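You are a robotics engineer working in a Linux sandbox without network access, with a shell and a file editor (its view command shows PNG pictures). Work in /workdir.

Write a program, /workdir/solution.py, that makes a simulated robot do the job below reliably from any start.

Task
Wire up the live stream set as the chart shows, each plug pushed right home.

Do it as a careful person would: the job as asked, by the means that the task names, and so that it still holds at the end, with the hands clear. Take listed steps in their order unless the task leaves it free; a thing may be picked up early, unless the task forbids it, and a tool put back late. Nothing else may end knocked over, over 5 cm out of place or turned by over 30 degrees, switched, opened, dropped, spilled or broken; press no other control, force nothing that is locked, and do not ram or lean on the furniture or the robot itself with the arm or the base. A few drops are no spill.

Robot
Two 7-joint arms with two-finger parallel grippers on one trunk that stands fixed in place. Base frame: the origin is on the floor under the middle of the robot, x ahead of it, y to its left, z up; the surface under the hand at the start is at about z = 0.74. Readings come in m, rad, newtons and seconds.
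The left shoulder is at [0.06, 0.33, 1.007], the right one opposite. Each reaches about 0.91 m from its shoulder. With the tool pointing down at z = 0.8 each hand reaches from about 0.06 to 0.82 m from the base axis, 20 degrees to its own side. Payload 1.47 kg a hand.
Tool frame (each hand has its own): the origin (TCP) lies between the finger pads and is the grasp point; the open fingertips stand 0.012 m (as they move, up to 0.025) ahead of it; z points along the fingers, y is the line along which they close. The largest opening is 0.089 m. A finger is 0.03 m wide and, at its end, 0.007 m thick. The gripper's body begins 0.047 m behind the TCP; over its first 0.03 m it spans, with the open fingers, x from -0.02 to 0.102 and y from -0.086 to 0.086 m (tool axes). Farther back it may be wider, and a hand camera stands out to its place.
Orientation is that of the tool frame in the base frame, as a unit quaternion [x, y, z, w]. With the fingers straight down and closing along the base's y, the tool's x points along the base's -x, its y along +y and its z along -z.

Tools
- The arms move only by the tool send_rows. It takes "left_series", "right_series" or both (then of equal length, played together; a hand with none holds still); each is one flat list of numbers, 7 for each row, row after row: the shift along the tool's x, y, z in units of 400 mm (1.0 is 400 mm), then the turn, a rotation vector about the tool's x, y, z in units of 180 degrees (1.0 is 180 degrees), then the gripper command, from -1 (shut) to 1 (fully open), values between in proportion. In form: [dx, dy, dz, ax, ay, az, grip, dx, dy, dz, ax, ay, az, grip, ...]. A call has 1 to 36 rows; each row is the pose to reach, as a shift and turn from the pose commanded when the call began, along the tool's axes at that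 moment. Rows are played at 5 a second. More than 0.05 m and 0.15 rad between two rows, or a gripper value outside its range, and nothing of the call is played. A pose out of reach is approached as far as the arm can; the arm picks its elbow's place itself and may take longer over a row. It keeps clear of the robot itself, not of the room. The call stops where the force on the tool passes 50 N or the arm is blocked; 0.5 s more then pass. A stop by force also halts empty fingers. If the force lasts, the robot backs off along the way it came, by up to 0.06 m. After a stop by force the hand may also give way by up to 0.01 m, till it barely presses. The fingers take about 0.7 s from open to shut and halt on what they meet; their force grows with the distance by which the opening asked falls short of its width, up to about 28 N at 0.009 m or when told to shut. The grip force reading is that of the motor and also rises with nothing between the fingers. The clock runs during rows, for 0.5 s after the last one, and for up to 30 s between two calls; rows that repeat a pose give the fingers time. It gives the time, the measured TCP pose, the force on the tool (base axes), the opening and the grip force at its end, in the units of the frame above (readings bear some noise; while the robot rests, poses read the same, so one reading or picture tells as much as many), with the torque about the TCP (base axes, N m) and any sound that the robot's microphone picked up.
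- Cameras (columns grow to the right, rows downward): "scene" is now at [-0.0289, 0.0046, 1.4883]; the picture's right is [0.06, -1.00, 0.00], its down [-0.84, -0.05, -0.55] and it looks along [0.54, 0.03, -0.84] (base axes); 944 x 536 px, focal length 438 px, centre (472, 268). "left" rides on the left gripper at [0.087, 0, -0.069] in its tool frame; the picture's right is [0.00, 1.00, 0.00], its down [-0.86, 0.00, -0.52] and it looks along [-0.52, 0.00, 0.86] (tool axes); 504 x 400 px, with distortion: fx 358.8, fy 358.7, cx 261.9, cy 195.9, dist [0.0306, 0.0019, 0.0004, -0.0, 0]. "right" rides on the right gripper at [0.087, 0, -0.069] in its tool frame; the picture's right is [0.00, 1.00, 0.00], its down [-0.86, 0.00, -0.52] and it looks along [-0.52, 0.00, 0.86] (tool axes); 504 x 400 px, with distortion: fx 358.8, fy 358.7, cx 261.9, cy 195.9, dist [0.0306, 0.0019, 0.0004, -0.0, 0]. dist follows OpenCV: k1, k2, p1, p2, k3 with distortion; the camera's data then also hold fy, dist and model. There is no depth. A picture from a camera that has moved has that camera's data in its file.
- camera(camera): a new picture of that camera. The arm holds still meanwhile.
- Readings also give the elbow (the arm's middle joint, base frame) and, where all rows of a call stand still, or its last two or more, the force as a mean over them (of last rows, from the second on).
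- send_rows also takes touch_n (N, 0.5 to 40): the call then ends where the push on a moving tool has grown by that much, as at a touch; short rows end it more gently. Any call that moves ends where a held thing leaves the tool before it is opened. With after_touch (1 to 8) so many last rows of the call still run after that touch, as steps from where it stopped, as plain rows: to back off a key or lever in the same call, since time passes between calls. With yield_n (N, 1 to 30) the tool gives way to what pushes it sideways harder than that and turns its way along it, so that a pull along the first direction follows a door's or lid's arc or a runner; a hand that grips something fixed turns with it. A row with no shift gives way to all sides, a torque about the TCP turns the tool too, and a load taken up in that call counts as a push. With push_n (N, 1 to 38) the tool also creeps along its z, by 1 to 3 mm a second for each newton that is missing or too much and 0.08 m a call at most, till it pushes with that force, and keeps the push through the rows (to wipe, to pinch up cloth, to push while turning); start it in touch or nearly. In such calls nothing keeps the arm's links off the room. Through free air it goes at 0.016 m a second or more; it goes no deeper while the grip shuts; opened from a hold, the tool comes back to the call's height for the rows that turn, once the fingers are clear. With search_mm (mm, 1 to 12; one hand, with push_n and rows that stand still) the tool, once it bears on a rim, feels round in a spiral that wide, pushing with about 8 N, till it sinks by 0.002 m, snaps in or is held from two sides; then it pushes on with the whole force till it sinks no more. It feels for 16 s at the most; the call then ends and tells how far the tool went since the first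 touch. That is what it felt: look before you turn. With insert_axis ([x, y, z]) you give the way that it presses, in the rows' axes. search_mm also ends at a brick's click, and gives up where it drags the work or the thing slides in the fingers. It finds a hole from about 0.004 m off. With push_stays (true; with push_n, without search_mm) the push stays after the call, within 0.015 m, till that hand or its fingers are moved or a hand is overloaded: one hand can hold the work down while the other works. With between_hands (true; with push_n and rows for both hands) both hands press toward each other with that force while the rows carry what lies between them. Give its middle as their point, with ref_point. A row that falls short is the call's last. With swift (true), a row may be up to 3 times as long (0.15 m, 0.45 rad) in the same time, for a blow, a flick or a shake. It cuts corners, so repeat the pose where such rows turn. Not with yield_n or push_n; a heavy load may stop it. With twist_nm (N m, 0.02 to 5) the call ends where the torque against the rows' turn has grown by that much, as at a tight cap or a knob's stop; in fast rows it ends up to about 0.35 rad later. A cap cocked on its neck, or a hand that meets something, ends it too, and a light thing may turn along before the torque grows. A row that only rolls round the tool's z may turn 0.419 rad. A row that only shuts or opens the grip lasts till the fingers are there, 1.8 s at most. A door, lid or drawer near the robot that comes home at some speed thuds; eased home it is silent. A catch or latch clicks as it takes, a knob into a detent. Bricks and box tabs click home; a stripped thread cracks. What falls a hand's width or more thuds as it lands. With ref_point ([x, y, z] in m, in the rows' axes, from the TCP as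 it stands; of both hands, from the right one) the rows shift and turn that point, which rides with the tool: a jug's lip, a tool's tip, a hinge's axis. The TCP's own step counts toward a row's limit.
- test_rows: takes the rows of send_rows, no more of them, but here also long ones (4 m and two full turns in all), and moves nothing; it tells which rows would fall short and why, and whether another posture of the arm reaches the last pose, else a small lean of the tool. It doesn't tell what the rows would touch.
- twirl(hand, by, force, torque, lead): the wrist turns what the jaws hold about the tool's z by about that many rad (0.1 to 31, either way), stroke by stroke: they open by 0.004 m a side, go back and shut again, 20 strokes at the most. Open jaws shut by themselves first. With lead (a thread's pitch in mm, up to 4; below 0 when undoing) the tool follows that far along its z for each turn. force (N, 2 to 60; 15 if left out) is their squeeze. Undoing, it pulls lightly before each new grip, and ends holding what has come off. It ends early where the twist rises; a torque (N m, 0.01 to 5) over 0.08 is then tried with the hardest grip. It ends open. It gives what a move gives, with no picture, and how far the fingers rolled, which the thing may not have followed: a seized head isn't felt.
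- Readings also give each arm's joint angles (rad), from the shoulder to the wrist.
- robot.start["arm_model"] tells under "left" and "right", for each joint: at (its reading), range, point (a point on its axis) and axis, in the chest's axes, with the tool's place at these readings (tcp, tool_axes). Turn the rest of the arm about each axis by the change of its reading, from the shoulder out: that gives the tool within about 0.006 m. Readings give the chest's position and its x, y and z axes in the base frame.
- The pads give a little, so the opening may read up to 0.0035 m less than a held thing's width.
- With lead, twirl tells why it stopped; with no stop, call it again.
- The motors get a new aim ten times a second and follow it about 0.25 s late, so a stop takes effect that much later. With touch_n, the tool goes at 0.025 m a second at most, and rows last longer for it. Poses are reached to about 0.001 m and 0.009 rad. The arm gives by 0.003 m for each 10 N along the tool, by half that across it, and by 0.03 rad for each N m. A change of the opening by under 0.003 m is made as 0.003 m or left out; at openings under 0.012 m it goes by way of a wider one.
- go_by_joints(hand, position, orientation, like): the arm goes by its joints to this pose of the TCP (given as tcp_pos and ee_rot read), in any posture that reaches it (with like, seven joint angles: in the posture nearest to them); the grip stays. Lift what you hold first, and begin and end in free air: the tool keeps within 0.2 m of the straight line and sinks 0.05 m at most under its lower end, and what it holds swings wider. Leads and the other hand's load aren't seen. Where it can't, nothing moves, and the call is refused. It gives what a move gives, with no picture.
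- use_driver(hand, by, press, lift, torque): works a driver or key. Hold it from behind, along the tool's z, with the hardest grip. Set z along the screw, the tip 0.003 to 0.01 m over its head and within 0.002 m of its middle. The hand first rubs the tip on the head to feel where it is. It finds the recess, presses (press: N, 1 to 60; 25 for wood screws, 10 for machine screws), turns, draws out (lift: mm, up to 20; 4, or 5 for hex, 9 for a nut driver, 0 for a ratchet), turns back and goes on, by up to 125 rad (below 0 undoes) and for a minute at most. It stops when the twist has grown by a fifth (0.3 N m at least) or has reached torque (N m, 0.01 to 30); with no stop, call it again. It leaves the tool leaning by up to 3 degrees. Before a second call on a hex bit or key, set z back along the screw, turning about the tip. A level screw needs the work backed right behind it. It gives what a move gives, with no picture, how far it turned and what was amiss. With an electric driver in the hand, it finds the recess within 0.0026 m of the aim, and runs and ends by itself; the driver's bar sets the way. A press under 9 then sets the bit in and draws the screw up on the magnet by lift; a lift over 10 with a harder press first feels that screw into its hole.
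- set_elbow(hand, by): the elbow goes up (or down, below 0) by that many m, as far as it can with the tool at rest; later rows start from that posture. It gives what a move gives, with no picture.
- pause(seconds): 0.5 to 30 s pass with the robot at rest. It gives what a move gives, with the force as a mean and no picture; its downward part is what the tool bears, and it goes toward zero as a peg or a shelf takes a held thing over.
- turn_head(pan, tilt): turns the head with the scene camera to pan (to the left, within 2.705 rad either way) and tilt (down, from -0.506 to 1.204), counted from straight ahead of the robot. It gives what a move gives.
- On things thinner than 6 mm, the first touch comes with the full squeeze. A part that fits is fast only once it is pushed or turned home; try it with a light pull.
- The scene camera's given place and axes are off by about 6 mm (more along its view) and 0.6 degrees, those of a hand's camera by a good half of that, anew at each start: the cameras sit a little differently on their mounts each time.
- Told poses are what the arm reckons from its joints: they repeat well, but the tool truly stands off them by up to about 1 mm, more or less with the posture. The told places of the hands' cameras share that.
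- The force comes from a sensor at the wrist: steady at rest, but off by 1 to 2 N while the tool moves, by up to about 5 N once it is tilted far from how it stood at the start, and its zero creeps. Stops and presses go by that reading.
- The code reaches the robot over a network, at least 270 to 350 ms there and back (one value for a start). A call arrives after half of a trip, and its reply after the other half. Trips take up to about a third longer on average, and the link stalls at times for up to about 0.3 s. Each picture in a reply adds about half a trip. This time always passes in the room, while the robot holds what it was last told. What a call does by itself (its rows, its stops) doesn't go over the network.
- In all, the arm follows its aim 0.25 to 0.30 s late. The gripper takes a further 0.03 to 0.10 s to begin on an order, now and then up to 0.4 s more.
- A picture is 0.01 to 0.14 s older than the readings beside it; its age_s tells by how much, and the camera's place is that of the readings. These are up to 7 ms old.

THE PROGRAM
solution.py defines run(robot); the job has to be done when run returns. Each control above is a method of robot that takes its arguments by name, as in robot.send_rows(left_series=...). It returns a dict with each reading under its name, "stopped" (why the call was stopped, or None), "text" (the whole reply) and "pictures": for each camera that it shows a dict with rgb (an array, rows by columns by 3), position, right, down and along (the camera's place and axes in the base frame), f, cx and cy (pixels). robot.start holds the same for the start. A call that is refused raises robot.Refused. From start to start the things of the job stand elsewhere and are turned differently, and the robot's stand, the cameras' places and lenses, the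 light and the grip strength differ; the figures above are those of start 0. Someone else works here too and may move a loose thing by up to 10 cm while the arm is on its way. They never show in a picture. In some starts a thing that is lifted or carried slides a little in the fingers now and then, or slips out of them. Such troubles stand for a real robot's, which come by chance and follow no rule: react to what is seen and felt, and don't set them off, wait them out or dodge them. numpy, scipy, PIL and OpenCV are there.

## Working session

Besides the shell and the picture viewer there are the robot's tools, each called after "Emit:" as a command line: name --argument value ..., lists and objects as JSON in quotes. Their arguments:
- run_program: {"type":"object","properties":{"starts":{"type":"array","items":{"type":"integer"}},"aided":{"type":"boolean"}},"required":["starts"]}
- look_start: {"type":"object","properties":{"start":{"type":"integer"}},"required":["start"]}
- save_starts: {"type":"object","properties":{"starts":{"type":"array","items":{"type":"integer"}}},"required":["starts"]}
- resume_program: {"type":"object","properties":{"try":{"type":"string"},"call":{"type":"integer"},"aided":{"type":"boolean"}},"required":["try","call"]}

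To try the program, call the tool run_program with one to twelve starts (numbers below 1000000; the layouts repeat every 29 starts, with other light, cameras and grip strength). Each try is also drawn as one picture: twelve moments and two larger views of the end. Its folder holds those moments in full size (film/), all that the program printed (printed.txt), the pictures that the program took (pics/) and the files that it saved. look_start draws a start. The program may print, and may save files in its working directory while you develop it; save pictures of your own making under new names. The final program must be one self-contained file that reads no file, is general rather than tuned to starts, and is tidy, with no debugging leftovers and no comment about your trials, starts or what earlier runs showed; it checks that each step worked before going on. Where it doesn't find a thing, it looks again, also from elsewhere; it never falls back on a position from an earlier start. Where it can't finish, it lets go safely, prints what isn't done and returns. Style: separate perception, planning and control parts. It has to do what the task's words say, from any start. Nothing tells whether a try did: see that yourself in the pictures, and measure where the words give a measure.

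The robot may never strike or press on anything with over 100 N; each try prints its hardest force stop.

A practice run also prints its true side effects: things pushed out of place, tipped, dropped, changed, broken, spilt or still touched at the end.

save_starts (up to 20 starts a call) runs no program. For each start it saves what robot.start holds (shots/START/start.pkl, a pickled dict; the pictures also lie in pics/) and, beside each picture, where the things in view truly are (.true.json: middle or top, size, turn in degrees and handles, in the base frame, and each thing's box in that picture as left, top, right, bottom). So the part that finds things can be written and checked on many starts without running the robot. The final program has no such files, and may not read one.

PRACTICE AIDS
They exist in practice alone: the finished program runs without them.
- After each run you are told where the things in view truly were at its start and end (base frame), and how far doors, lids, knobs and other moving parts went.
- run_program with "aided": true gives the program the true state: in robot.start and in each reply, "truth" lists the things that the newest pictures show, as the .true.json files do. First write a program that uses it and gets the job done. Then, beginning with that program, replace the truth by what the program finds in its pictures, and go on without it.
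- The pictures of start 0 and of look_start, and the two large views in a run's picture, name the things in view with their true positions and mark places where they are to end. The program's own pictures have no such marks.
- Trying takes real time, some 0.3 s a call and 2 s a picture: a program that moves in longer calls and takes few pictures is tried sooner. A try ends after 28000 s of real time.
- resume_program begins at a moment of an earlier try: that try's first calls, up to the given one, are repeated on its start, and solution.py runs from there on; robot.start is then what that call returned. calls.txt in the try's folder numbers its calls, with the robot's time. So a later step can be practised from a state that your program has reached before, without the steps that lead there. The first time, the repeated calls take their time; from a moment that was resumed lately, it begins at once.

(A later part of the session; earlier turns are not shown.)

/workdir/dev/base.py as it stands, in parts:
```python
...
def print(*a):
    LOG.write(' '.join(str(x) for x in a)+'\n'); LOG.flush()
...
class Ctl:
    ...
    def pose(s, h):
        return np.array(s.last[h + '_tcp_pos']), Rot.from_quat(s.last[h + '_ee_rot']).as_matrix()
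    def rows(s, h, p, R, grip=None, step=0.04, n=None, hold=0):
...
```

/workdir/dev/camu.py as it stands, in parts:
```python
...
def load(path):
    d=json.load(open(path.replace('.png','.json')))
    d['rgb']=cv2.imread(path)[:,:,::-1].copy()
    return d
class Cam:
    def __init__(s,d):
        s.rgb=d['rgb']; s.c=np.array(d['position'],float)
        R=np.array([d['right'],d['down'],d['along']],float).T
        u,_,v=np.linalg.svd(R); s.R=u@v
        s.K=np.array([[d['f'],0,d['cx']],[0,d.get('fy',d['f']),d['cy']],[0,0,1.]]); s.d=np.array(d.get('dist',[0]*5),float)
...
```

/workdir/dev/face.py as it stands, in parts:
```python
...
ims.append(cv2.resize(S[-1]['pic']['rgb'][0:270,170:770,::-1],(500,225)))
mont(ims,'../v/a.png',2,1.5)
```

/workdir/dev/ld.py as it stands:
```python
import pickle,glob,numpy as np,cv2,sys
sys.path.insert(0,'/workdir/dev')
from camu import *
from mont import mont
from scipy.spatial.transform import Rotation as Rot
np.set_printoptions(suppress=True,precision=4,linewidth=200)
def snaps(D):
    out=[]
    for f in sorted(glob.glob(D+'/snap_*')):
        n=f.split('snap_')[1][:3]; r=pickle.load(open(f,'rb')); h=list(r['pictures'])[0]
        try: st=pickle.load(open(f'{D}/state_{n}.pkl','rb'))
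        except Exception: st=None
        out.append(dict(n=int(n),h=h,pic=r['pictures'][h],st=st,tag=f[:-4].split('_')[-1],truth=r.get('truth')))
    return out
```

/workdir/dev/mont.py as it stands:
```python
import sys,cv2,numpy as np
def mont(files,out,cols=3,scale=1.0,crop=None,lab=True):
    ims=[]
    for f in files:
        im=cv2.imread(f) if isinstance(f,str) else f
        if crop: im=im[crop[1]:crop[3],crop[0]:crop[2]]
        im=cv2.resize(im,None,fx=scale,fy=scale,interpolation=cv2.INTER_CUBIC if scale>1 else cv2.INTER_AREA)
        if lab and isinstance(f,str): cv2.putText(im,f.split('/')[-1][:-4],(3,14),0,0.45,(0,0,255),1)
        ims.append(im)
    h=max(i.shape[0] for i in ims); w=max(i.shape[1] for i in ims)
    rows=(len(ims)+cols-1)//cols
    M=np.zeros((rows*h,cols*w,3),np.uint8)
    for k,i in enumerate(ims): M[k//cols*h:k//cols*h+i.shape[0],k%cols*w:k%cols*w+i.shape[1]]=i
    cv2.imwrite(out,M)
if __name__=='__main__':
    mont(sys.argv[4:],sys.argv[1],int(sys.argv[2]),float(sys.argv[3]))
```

```bash
cd /workdir; mkdir -p src; cat > src/p0_models.py <<'EOF'
"""Wire up the live stream set as its chart shows, each plug pushed right home.

The file has four parts: models (what the things look like), perception
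(pictures in, poses out), planning (geometry only) and control (robot moves).
Lengths are in metres and angles in radians unless a name says otherwise.
"""
from dataclasses import dataclass, field, replace
from functools import lru_cache

import cv2
import numpy as np
from PIL import Image, ImageDraw, ImageFont
from scipy.ndimage import map_coordinates
from scipy.optimize import least_squares
from scipy.spatial import cKDTree
from scipy.spatial.transform import Rotation

# =============================================================================
# Models
# =============================================================================

MM = 1e-3
DEG = np.pi / 180
UP = np.array([0.0, 0.0, 1.0])
TABLE_Z = 0.74
HANDS = ("left", "right")
SIDE = {"left": 1.0, "right": -1.0}

MAX_OPENING = 0.089
FINGER_LENGTH = 0.025        # from the TCP to the tips of nearly shut fingers
FINGER_WIDTH = 0.030
FINGER_THICKNESS = 0.007
FINGER_END = {0.089: 9.63 * MM, 0.040: 21.51 * MM}   # visible finger end along tool z, by opening


@dataclass(frozen=True)
class PlugKind:
    """A plug's shape. Its frame sits at the shoulder, x along the pin, z up."""
    name: str
    length: float
    width: float
    height: float
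    pin_length: float
    pin_width: float
    pin_height: float

    @property
    def is_round(self):
        return self.width == self.height


JACK = PlugKind("jack", 34 * MM, 15 * MM, 15 * MM, 30 * MM, 6.35 * MM, 6.35 * MM)
MINI_JACK = PlugKind("mini jack", 26 * MM, 12 * MM, 12 * MM, 14 * MM, 3.5 * MM, 3.5 * MM)
BARREL = PlugKind("barrel", 28 * MM, 13 * MM, 13 * MM, 9.5 * MM, 5.5 * MM, 5.5 * MM)
USB_A = PlugKind("USB-A", 28 * MM, 18 * MM, 10 * MM, 12 * MM, 12 * MM, 4.5 * MM)
USB_C = PlugKind("USB-C", 26 * MM, 14 * MM, 9.5 * MM, 6.5 * MM, 8.3 * MM, 2.5 * MM)
SLEEVE_LENGTH = 12 * MM      # strain relief behind a plug's body
SLEEVE_RADII = (3.6 * MM, 2.6 * MM)
CORD_RADIUS = 2 * MM


@dataclass(frozen=True)
class Socket:
    label: str
    kind: PlugKind
    offset: float            # to the right of the front's middle
    label_size: tuple        # width and height of its lettering, in mm


@dataclass(frozen=True)
class DeviceKind:
    name: str
    width: float
    depth: float
    name_width_mm: float
    colour: tuple            # of the front, relative to the table top
    sockets: tuple

    def socket(self, label):
        return next(s for s in self.sockets if s.label == label)


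DEVICES = {d.name: d for d in (
    DeviceKind("microphone", 0.100, 0.11, 72.6, (1.05, 0.74, 0.72), (
        Socket("OUT", JACK, 0.0, (26.7, 8.9)),)),
    DeviceKind("mixer", 0.185, 0.12, 33.6, (0.25, 0.25, 0.26), (
        Socket("MIC", JACK, -66 * MM, (22.3, 9.1)),
        Socket("EAR", MINI_JACK, -22 * MM, (26.0, 9.1)),
        Socket("POWER", USB_C, 22 * MM, (33.1, 6.7)),
        Socket("LIVE", MINI_JACK, 66 * MM, (27.5, 9.1)))),
    DeviceKind("charger", 0.145, 0.12, 53.4, (0.68, 0.71, 0.77), (
        Socket("SOUND", USB_A, -46 * MM, (34.6, 7.0)),
        Socket("PHONE", USB_A, 0.0, (33.8, 7.0)),
        Socket("LAMP", BARREL, 46 * MM, (33.7, 8.5)))),
    DeviceKind("phone dock", 0.110, 0.12, 72.3, (0.88, 0.86, 0.85), (
        Socket("AUDIO", MINI_JACK, -24 * MM, (34.7, 7.7)),
        Socket("POWER", USB_C, 24 * MM, (33.1, 6.7)))),
    DeviceKind("ring light", 0.110, 0.13, 61.1, (0.42, 0.72, 0.70), (
        Socket("POWER", BARREL, 0.0, (33.1, 6.7)),)),
)}
FRONT_BOTTOM, FRONT_TOP = 3.6 * MM, 65 * MM      # heights above the table
NAME_HEIGHT, SOCKET_HEIGHT, LABEL_HEIGHT = 12.6 * MM, 34 * MM, 53.8 * MM
PLATE_SIZE = (22.4 * MM, 17 * MM)
HOLE_MARGIN = 0.6 * MM

# The chart: each lead's colour and the two sockets that it joins.
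CHART = {
    "purple": (("microphone", "OUT"), ("mixer", "MIC")),
    "red": (("mixer", "POWER"), ("charger", "SOUND")),
    "green": (("mixer", "LIVE"), ("phone dock", "AUDIO")),
    "blue": (("charger", "PHONE"), ("phone dock", "POWER")),
    "yellow": (("charger", "LAMP"), ("ring light", "POWER")),
}


def unit(vector):
    return vector / np.linalg.norm(vector, axis=-1, keepdims=True)


def wrap(angle):
    return (angle + np.pi) % (2 * np.pi) - np.pi


def heading(yaw):
    return np.array([np.cos(yaw), np.sin(yaw), 0.0])


def turn(yaw=0.0, pitch=0.0, roll=0.0):
    """Rotation matrix; a positive pitch dips the x axis."""
    return Rotation.from_euler("ZYX", [yaw, pitch, roll]).as_matrix()


@dataclass(frozen=True, eq=False)
class Pose:
    """A frame: its origin and its axes (the columns)."""
    pos: np.ndarray
    axes: np.ndarray

    def __matmul__(self, other):
        return Pose(self.to_outer(other.pos), self.axes @ other.axes)

    def inverse(self):
        return Pose(-self.pos @ self.axes, self.axes.T)

    def to_outer(self, points):
        return self.pos + np.asarray(points) @ self.axes.T

    def to_inner(self, points):
        return (np.asarray(points) - self.pos) @ self.axes

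    def shifted(self, step):
        return Pose(self.pos + step, self.axes)

    def nudged(self, change):
        """Shifted and turned by six numbers along its own axes."""
        return self @ Pose(np.asarray(change[:3], float), Rotation.from_rotvec(change[3:]).as_matrix())

    def change_to(self, other):
        """The six numbers that nudge this pose onto the other."""
        return np.r_[self.to_inner(other.pos), Rotation.from_matrix(self.axes.T @ other.axes).as_rotvec()]

    @property
    def yaw(self):
        return float(np.arctan2(self.axes[1, 0], self.axes[0, 0]))


@dataclass(frozen=True, eq=False)
class Device:
    """A device on the table: the middle of its front and the way into it."""
    kind: DeviceKind
    x: float
    y: float
    yaw: float

    def front_point(self, right, height):
        right, height = np.broadcast_arrays(right, height)
        return (np.array([self.x, self.y, TABLE_Z]) + right[..., None] * heading(self.yaw - np.pi / 2)
                + height[..., None] * UP)

    def seat(self, label):
        """The pose of a plug that is right home in this socket."""
        return Pose(self.front_point(self.kind.socket(label).offset, SOCKET_HEIGHT), turn(self.yaw))

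    def distance(self, points):
        """How far points are from the footprint, seen from above."""
        local = Pose(self.front_point(0.0, 0.0), turn(self.yaw)).to_inner(points)[..., :2]
        half = np.array([self.kind.depth, self.kind.width]) / 2
        return np.linalg.norm(np.maximum(abs(local - [half[0], 0.0]) - half, 0.0), axis=-1)


EOF
cat > src/p1_camera.py <<'EOF'
# =============================================================================
# Perception: cameras
# =============================================================================

def told_camera_pose(picture):
    axes = np.array([picture["right"], picture["down"], picture["along"]], float).T
    return Pose(np.array(picture["position"], float), Rotation.from_matrix(axes).as_matrix())


class View:
    """A picture together with the lens and the pose of its camera."""

    def __init__(self, picture, pose=None):
        self.picture = picture
        self.rgb = np.asarray(picture["rgb"], np.float32)
        self.grey = self.rgb.mean(axis=2)
        self.pose = told_camera_pose(picture) if pose is None else pose
        self.focal = np.array([picture["f"], picture.get("fy", picture["f"])], float)
        self.centre = np.array([picture["cx"], picture["cy"]], float)
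        self.distortion = np.array(picture.get("dist", np.zeros(5)), float)

    def project(self, points, pose=None):
        local = (pose or self.pose).to_inner(points)
        depth = np.maximum(local[..., 2], 1e-3)
        x, y = local[..., 0] / depth, local[..., 1] / depth
        k1, k2, p1, p2, k3 = self.distortion
        r2 = x * x + y * y
        gain = 1 + r2 * (k1 + r2 * (k2 + r2 * k3))
        bent = np.stack([x * gain + 2 * p1 * x * y + p2 * (r2 + 2 * x * x),
                         y * gain + 2 * p2 * x * y + p1 * (r2 + 2 * y * y)], axis=-1)
        return bent * self.focal + self.centre

    def sees(self, pixels, margin=2):
        rows, columns = self.grey.shape
        return np.all((pixels >= margin) & (pixels < [columns - margin, rows - margin]), axis=-1)

    def sample(self, image, points):
        """The image's values at a grid of points in space."""
        pixels = np.clip(self.project(points), -9, 9999).astype(np.float32)
        return cv2.remap(image, pixels, None, cv2.INTER_LINEAR)

    def at_height(self, point, z):
        """Where the sight line through a point meets the level z."""
        ray = point - self.pose.pos
        return self.pose.pos + ray * (z - self.pose.pos[2]) / ray[..., 2:]


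def read_pixels(image, pixels):
    return map_coordinates(image, [pixels[..., 1], pixels[..., 0]], order=1, mode="nearest")


def find_edges(image, pixels, normals, reach):
    """Along each normal, the place where the image rises most, and by how much per pixel."""
    steps = np.arange(-reach, reach + 0.01, 0.5)
    profiles = read_pixels(image, pixels[:, None] + steps[:, None] * normals[:, None])
    slopes = profiles[:, 2:] - profiles[:, :-2]
    rise = slopes.max(axis=1)
    peak = steps[1:-1][slopes.argmax(axis=1)]
    weights = np.maximum(slopes - 0.5 * rise[:, None], 1e-9) * (abs(steps[1:-1] - peak[:, None]) <= 1.5)
    offset = weights @ steps[1:-1] / weights.sum(axis=1)
    return pixels + offset[:, None] * normals, rise


def finger_edges(opening):
    """Points on the fingers' straight outlines in the tool frame, and points just further along them."""
    end = FINGER_END[min(FINGER_END, key=lambda known: abs(known - opening))]
    edges = (((-11, 0.26, -1.42), (11, 0.26, -1.42), 8),        # mm: x, out from the pad, back from the end
             ((-15.24, 0.26, 26), (-15.24, 0.26, 4), 8),
             ((15.55, 3, 0), (15.55, 5.5, 0), 4),
             ((15.55, 7.02, 3), (15.55, 7.02, 11), 6),
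             ((7.48, 14.01, 12), (7.48, 14.01, 23), 6))
    points = np.vstack([np.linspace(a, b, count) for a, b, count in edges])
    along = np.vstack([np.tile(unit(np.subtract(b, a)), (count, 1)) for a, b, count in edges])

    def both_fingers(side_step):
        mirrored = [(points + side * side_step * along) * MM * [1, side, -1] + [0, side * opening / 2, end]
                    for side in (1, -1)]
        return np.vstack(mirrored)
    return both_fingers(0.0), both_fingers(0.5)


def calibrate_mount(shots, told_mount):
    """The true pose of a hand camera in the tool frame, from the outlines of the fingers.

    shots holds (picture, opening) pairs. Returns None if the outlines aren't seen clearly.
    """
    scenes = []
    for picture, opening in shots:
        view = View(picture, told_mount)
        points, further = finger_edges(opening)
        tangent = unit(view.project(further) - view.project(points))
        image = cv2.GaussianBlur(view.grey, (0, 0), 0.7)
        scenes.append((view, image, points, tangent[:, ::-1] * [1, -1]))

    grid = np.arange(-14, 14.1, 1.0) * MM
    shifts = np.stack(np.meshgrid(grid, grid, grid), axis=-1).reshape(-1, 3)
    contrast = np.zeros(len(shifts))
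    for view, image, points, outward in scenes:
        pixels = view.project(points - shifts[:, None])
        levels = np.log(image + 8)
        step = read_pixels(levels, pixels + 3 * outward) - read_pixels(levels, pixels - 3 * outward)
        contrast += np.clip(step, -0.5, 0.9).sum(axis=1)
    change = np.r_[shifts[contrast.argmax()] @ told_mount.axes, 0, 0, 0]

    spread = np.r_[[5 * MM] * 3, [0.3 * DEG] * 3]
    for reach in (6, 4, 3):
        found = [find_edges(image, view.project(points, told_mount.nudged(change)), outward, reach)
                 for view, image, points, outward in scenes]

        def misses(trial):
            pose = told_mount.nudged(trial)
            return np.concatenate([((view.project(points, pose) - edges) * outward).sum(axis=1)[rise > 8]
                                   for (view, _, points, outward), (edges, rise) in zip(scenes, found)])
        change = robust_fit(misses, change, spread, noise=0.35)
    fitting = np.sum(abs(misses(change)) < 0.8) / sum(len(scene[2]) for scene in scenes)
    return told_mount.nudged(change) if fitting > 0.7 else None


def robust_fit(misses, start, spread, noise, expected=0.0):
    """Least squares that discounts outliers and draws the unknowns toward what is expected."""
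    def terms(trial):
        scaled = misses(trial) / noise
        return np.r_[np.sign(scaled) * np.sqrt(2 * np.log1p(scaled ** 2 / 2)), (trial - expected) / spread]
    return least_squares(terms, start, x_scale=spread, max_nfev=40).x


EOF
cat > src/p2_devices.py <<'EOF'
# =============================================================================
# Perception: devices
# =============================================================================

DRAWING_STEP = 0.25 * MM
DRAWING_HEIGHTS = (74 * MM, -6 * MM)


@lru_cache(maxsize=None)
def lettering(text, bold):
    sheet = Image.new("L", (60 * len(text) + 40, 100))
    ImageDraw.Draw(sheet).text((10, 5), text, fill=255, font=ImageFont.load_default(64), stroke_width=2 * bold)
    return np.asarray(sheet.crop(sheet.getbbox()), np.float32) / 255


def front_grid(kind, step):
    """Places on a drawing of a device's front: to the right of its middle, and above the table."""
    count = int(kind.width / 2 / step)
    return np.meshgrid(np.arange(-count, count + 1) * step, np.arange(*DRAWING_HEIGHTS, -step))


@lru_cache(maxsize=None)
def front_drawing(kind, step, blur):
    """How a device's front looks, in colours relative to the table top."""
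    right, height = front_grid(kind, DRAWING_STEP)
    colour = np.array(kind.colour)
    ink = 0.8 if colour.max() < 0.4 else 0.2
    drawing = np.ones(right.shape + (3,)) * colour

    def paint(cover, shade):
        drawing[:] += cover[..., None] * (shade - drawing)

    def write(text, bold, middle, level, size):
        letters = lettering(text, bold)
        column = ((right - middle) / (size[0] * MM) + 0.5) * letters.shape[1] - 0.5
        row = ((level - height) / (size[1] * MM) + 0.5) * letters.shape[0] - 0.5
        paint(map_coordinates(letters, [row, column], order=1), ink)

    paint(height > FRONT_TOP, 1.3 * colour)
    paint(height < FRONT_BOTTOM + 1 * MM, 0.15)
    paint(height < FRONT_BOTTOM - 1.4 * MM, 0.75)
    write(kind.name.upper(), False, 0.0, NAME_HEIGHT, (kind.name_width_mm, 7.8))
    for socket in kind.sockets:
        across, up = abs(right - socket.offset), abs(height - SOCKET_HEIGHT)
        half = np.array([socket.kind.pin_width, socket.kind.pin_height]) / 2 + HOLE_MARGIN
        write(socket.label, True, socket.offset, LABEL_HEIGHT, socket.label_size)
        paint((across < PLATE_SIZE[0] / 2) & (up < PLATE_SIZE[1] / 2), 0.78)
        paint(np.hypot(across, up) < half[0] if socket.kind.is_round else (across < half[0]) & (up < half[1]), 0.12)
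    drawing = cv2.GaussianBlur(drawing.astype(np.float32), (0, 0), blur / DRAWING_STEP)
    wanted_right, wanted_height = front_grid(kind, step)
    pixels = np.stack([wanted_right - right[0, 0], height[0, 0] - wanted_height], axis=-1) / DRAWING_STEP
    return cv2.remap(drawing, pixels.astype(np.float32), None, cv2.INTER_LINEAR, borderMode=cv2.BORDER_REPLICATE)


def table_colour(view, middle, size):
    """The colour of the bare table top around a place."""
    offsets = np.linspace(-0.5, 0.5, 40)
    x, y = np.meshgrid(middle[0] + offsets * size[0], middle[1] + offsets * size[1])
    points = np.stack([x, y, np.full_like(x, TABLE_Z)], axis=-1)
    colours = view.sample(view.rgb, points)[view.sees(view.project(points))]
    if len(colours) < 20:
        colours = view.rgb.reshape(-1, 3)[::37]
    level = colours.mean(axis=1)
    return np.median(colours[level >= np.percentile(level, 40)], axis=0)


def search_front(view, kind, middle, reach, yaws, step):
    """The best matches (score, device) for a front within reach (ahead, sideways) of a place."""
    image = view.rgb / table_colour(view, (middle[0] - 0.15, middle[1]), (0.2, 0.6)).astype(np.float32)
    pixel = np.linalg.norm(np.r_[middle, TABLE_Z] - view.pose.pos) / view.focal[0]
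    drawing = front_drawing(kind, step, round(max(0.9 * pixel, 0.6 * step), 4))
    if step > 1.5 * pixel:
        image = cv2.GaussianBlur(image, (0, 0), 0.5 * step / pixel)
    tint = drawing.mean(axis=(0, 1))
    spare = int(16 * MM / step)
    count = int((reach[1] + kind.width / 2) / step)
    right, height = np.meshgrid(np.arange(-count, count + 1) * step,
                                DRAWING_HEIGHTS[0] - np.arange(-spare, len(drawing) + spare) * step)
    rows, columns = drawing.shape[:2]
    matches = []
    for yaw in yaws:
        depth_reach = reach[0] + reach[1] * abs(np.sin(yaw))
        for ahead in np.arange(-depth_reach, depth_reach + 0.01, 0.02):
            plane = Device(kind, *(middle + ahead * heading(yaw)[:2]), yaw)
            strip = view.sample(image, plane.front_point(right, height))
            score = cv2.matchTemplate(strip.mean(axis=2), drawing.mean(axis=2), cv2.TM_CCOEFF_NORMED)
            seen = cv2.boxFilter(strip, -1, (columns, rows), anchor=(0, 0))[:score.shape[0], :score.shape[1]]
            ratio = np.log((seen + 0.02) / (tint + 0.02))
            score -= 3 * ratio.std(axis=2) + 0.5 * np.maximum(abs(ratio.mean(axis=2)) - 0.15, 0)
            row, column = np.unravel_index(score.argmax(), score.shape)
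            point = plane.front_point(right[0, column + columns // 2], SOCKET_HEIGHT + (spare - row) * step)
            x, y, _ = view.at_height(point, TABLE_Z + SOCKET_HEIGHT)
            if abs(x - middle[0]) < reach[0] + 0.02:
                matches.append((float(score[row, column]), Device(kind, x, y, yaw)))
    matches.sort(key=lambda match: -match[0])
    distinct = []
    for score, device in matches:
        if all(np.hypot(device.x - other.x, device.y - other.y) > 0.04 for _, other in distinct):
            distinct.append((score, device))
    return distinct[:3]


def front_marks(kind):
    """Patches of a front that can be matched: middle, height, half sizes, and their precision (across, up)."""
    marks = []
    for socket in kind.sockets:
        marks.append((socket.offset, SOCKET_HEIGHT, socket.kind.pin_width / 2 + 3.5 * MM, 6.5 * MM, 0.1, 0.12))
        marks.append((socket.offset, LABEL_HEIGHT, socket.label_size[0] / 2 * MM + 2 * MM, 7 * MM, 0.5, 0.3))
    for side in (-1, 1):
        quarter = kind.name_width_mm / 4 * MM
        marks.append((side * quarter, NAME_HEIGHT, quarter + 1 * MM, 5.5 * MM, 2.0, 0.25))
    for place in np.linspace(-1, 1, 5) * (kind.width / 2 - 24 * MM):
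        marks.append((place, FRONT_BOTTOM, 6 * MM, 3.5 * MM, np.inf, 0.3))
    return marks


def match_marks(view, device, reach):
    """Where the marks of a front are really seen: (mark, a point on its sight line, match quality)."""
    step = 0.5 * MM
    pixel = np.linalg.norm(device.front_point(0.0, SOCKET_HEIGHT) - view.pose.pos) / view.focal[0]
    drawing = front_drawing(device.kind, step, round(max(1.1 * pixel, 0.4 * MM), 4)).mean(axis=2)
    right, height = front_grid(device.kind, step)
    spare = int(reach / step)
    found = []
    for mark in front_marks(device.kind):
        middle, level, half_width, half_height, across_precision, _ = mark
        columns = np.flatnonzero(abs(right[0] - middle) <= half_width)
        rows = np.flatnonzero(abs(height[:, 0] - level) <= half_height)
        sideways = spare if np.isfinite(across_precision) else 1
        points = device.front_point(*np.meshgrid(
            right[0, columns[0]] + np.arange(-sideways, len(columns) + sideways) * step,
            height[rows[0], 0] - np.arange(-spare, len(rows) + spare) * step))
        if not view.sees(view.project(points[spare:-spare, sideways:-sideways])).all():
            continue
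        score = cv2.matchTemplate(view.sample(view.grey, points), drawing[np.ix_(rows, columns)],
                                  cv2.TM_CCOEFF_NORMED)
        row, column = np.unravel_index(score.argmax(), score.shape)
        column = column if sideways > 1 else 1
        if score[row, column] < 0.6 or not (0 < row < len(score) - 1 and 0 < column < score.shape[1] - 1):
            continue
        across = column - sideways + peak_offset(score[row, column - 1:column + 2]) if sideways > 1 else 0.0
        down = row - spare + peak_offset(score[row - 1:row + 2, column])
        found.append((mark, device.front_point(middle + across * step, level - down * step), score[row, column]))
    return found


def peak_offset(values):
    bend = values[0] - 2 * values[1] + values[2]
    return float(0.5 * (values[0] - values[2]) / bend) if bend < -1e-9 else 0.0


def refine_front(views, device, reaches=(8 * MM, 4 * MM, 2.5 * MM), yaw_spread=8 * DEG):
    """The exact pose of a front from near views, and the labels of the marks that agree with it.

    Returns (None, empty set) when too little of the front is recognised.
    """
    first = np.array([device.x, device.y, device.yaw])
    for reach in reaches:
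        found = [(view, *match) for view in views for match in match_marks(view, device, reach)]
        if len(found) < 2:
            return None, set()
        eyes = np.array([view.pose.pos for view, _, _, _ in found])
        rays = np.array([point for _, _, point, _ in found]) - eyes
        marks = np.array([mark for _, mark, _, _ in found])

        def misses(trial):
            plane = Pose(np.r_[trial[:2], TABLE_Z], turn(trial[2]))
            eye, ray = plane.to_inner(eyes), rays @ plane.axes
            hit = eye - ray * (eye[:, :1] / ray[:, :1])
            return np.c_[-hit[:, 1] - marks[:, 0], hit[:, 2] - marks[:, 1]] / MM

        pose = np.array([device.x, device.y, device.yaw])
        for slack in (reach / MM / 4, 0.0):
            pose = robust_fit(lambda trial: (misses(trial) / (marks[:, 4:] + slack)).ravel(), pose,
                              np.array([0.02, 0.02, yaw_spread]), noise=1.0, expected=first)
        device = Device(device.kind, *pose)
    agreeing = marks[(abs(misses(pose)) < 0.6 + 2 * marks[:, 4:]).all(axis=1)]
    parts = {NAME_HEIGHT: "name", SOCKET_HEIGHT: "hole", LABEL_HEIGHT: "label", FRONT_BOTTOM: "foot"}
    seen = {(parts[level], round(middle, 4)) for middle, level in agreeing[:, :2]}
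    return (device, seen) if sum(part != "foot" for part, _ in seen) >= 2 else (None, set())


EOF
cat > dev/lib.py <<'EOF'
import glob,sys,pickle,time,json
sys.path.insert(0,'/workdir/dev')
from mont import mont
for f in sorted(glob.glob('/workdir/src/p*.py')): exec(compile(open(f).read(),f,'exec'))
np.set_printoptions(suppress=True,precision=4,linewidth=200)
EOF
cat > dev/t1.py <<'EOF'
from lib import *
from ld import snaps
for D in sorted(glob.glob('../runs/009_*')):
    S=snaps(D)
    for h in HANDS:
        L=[s for s in S if s['h']==h]
        M=[Pose(np.array(s['st'][h+'_tcp_pos']),Rotation.from_quat(s['st'][h+'_ee_rot']).as_matrix()).inverse()@told_camera_pose(s['pic']) for s in L]
        told=Pose(np.median([m.pos for m in M],0),Rotation.from_matrix([m.axes for m in M]).mean().as_matrix())
        t=time.time(); m=calibrate_mount([(s['pic'],s['st'][h+'_width']) for s in L if s['tag']=='fing'],told)
        ch=told.change_to(m); print(D,h,ch[:3]*1e3,ch[3:]/DEG,round(time.time()-t,1))
        pickle.dump((told,m),open(D+f'/mount_{h}.pkl','wb'))
ims=[]
for s in range(0,29,2):
    v=View(pickle.load(open(f'../shots/{s}/start.pkl','rb'))['pictures']['scene']); t=time.time()
    im=v.picture['rgb'][:,:,::-1].copy(); line=''
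    for n,k in DEVICES.items():
        r=search_front(v,k,np.array([0.62,0.0]),(0.2,0.6),np.arange(-30,31,10)*DEG,2.5*MM)
        line+=f'{n[:3]} {r[0][0]:.2f}/{r[1][0]:.2f} {r[0][1].x:.3f} {r[0][1].y:.3f} {r[0][1].yaw/DEG:.0f} | '
        d=r[0][1]; q=v.project(d.front_point(np.array([-1,1,1,-1])*k.width/2,np.array([0,0,.066,.066]))).astype(np.int32)
        cv2.polylines(im,[q],True,(0,0,255),1); cv2.putText(im,n[:3],tuple(q[0]+[0,12]),0,0.4,(255,0,0))
    print(s,line,round(time.time()-t,1)); ims.append(im[100:280,230:760])
mont(ims,'../v/a.png',3)
EOF
cd dev; python3 t1.py
```

```text
../runs/009_start0 left [-1.5071  4.8779 -3.413 ] [-0.0463  0.1514  0.2375] 0.6
../runs/009_start0 right [-1.4991  0.0512 -8.1495] [-0.119   0.1051  0.0377] 0.4
../runs/009_start29 left [-3.0973  1.4812 -5.2913] [ 0.3679  0.5595 -0.0558] 0.4
../runs/009_start29 right [ 3.5423 -0.0194 -1.2834] [0.3611 0.1086 0.0168] 0.4
../runs/009_start58 left [ 1.807   5.1577 -4.6505] [0.209  0.2441 0.112 ] 0.4
../runs/009_start58 right [-5.419   0.1437 -6.2226] [0.4192 0.0644 0.0797] 0.4
../runs/009_start87 left [-1.1071 -0.349  -3.6952] [0.2223 0.2894 0.1344] 0.4
../runs/009_start87 right [-1.6531  5.0939  0.0621] [ 0.0935 -0.0856  0.1668] 0.4
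0 mic 0.29/0.25 0.458 0.481 0 | mix 0.83/0.45 0.634 0.140 0 | cha 0.76/0.29 0.605 -0.061 -10 | pho 0.73/0.62 0.599 -0.225 -10 | rin 0.49/0.17 0.602 -0.394 0 |  3.5
2 mic 0.29/0.29 0.504 0.504 0 | mix 0.71/0.30 0.730 0.143 -10 | cha 0.72/0.31 0.697 -0.062 0 | pho 0.62/0.58 0.501 0.484 -10 | rin 0.05/0.03 0.697 -0.062 0 |  3.3
4 mic 0.35/0.34 0.644 0.272 10 | mix 0.81/0.47 0.642 0.096 -10 | cha 0.75/0.35 0.631 -0.114 0 | pho 0.79/0.67 0.598 -0.284 0 | rin 0.37/0.05 0.620 -0.453 0 |  3.4
6 mic 0.34/0.33 0.469 0.532 0 | mix 0.62/0.47 0.661 0.254 -10 | cha 0.71/0.34 0.658 0.042 0 | pho 0.64/0.62 0.465 0.520 0 | rin 0.18/-0.00 0.649 -0.297 20 |  3.5
8 mic 0.36/0.31 0.462 0.508 -10 | mix 0.80/0.35 0.667 0.141 0 | cha 0.73/0.37 0.717 -0.057 0 | pho 0.67/0.64 0.461 0.497 -10 | rin 0.10/-0.07 0.717 -0.057 0 |  3.3
10 mic 0.37/0.31 0.467 0.495 0 | mix 0.64/0.30 0.666 0.141 -10 | cha 0.68/0.40 0.699 -0.067 10 | pho 0.68/0.68 0.678 -0.244 0 | rin 0.29/0.15 0.655 -0.412 10 |  3.5
12 mic 0.50/0.35 0.693 0.480 0 | mix 0.88/0.45 0.714 0.286 10 | cha 0.60/0.36 0.713 0.090 -10 | pho 0.67/0.66 0.491 0.612 0 | rin 0.22/0.14 0.685 -0.257 0 |  3.4
14 mic 0.34/0.33 0.512 0.375 0 | mix 0.59/0.36 0.710 0.143 0 | cha 0.65/0.38 0.729 -0.059 0 | pho 0.64/0.62 0.514 0.393 0 | rin -0.03/-0.05 0.804 -0.378 30 |  3.3
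16 mic 0.50/0.34 0.678 0.471 0 | mix 0.71/0.38 0.695 0.293 0 | cha 0.78/0.40 0.693 0.084 0 | pho 0.64/0.63 0.426 0.578 0 | rin 0.18/-0.01 0.693 0.087 0 |  3.4
18 mic 0.36/0.34 0.469 0.534 0 | mix 0.84/0.41 0.645 0.189 0 | cha 0.54/0.37 0.633 -0.015 0 | pho 0.68/0.66 0.471 0.514 0 | rin 0.55/0.24 0.640 -0.350 0 |  3.2
20 mic 0.51/0.34 0.638 0.281 0 | mix 0.77/0.24 0.635 0.117 0 | cha 0.73/0.35 0.648 -0.081 0 | pho 0.67/0.65 0.532 0.362 0 | rin 0.07/0.03 0.646 -0.081 0 |  3.3
22 mic 0.28/0.27 0.485 0.511 -20 | mix 0.69/0.30 0.710 0.118 0 | cha 0.60/0.34 0.675 -0.067 -10 | pho 0.58/0.57 0.499 0.507 -20 | rin 0.07/-0.02 0.675 -0.067 -10 |  3.3
24 mic 0.35/0.34 0.497 0.569 10 | mix 0.86/0.35 0.647 0.222 0 | cha 0.76/0.41 0.692 0.020 0 | pho 0.80/0.66 0.653 -0.150 10 | rin 0.59/0.12 0.646 -0.308 0 |  3.5
26 mic 0.31/0.30 0.489 0.587 -10 | mix 0.71/0.37 0.713 0.196 10 | cha 0.74/0.38 0.690 -0.003 0 | pho 0.66/0.65 0.480 0.508 0 | rin 0.46/0.16 0.680 -0.333 0 |  3.5
28 mic 0.30/0.27 0.462 0.467 0 | mix 0.64/0.31 0.674 0.138 -10 | cha 0.54/0.36 0.705 -0.066 0 | pho 0.62/0.58 0.460 0.468 0 | rin 0.07/-0.05 0.704 -0.068 10 |  3.4
```

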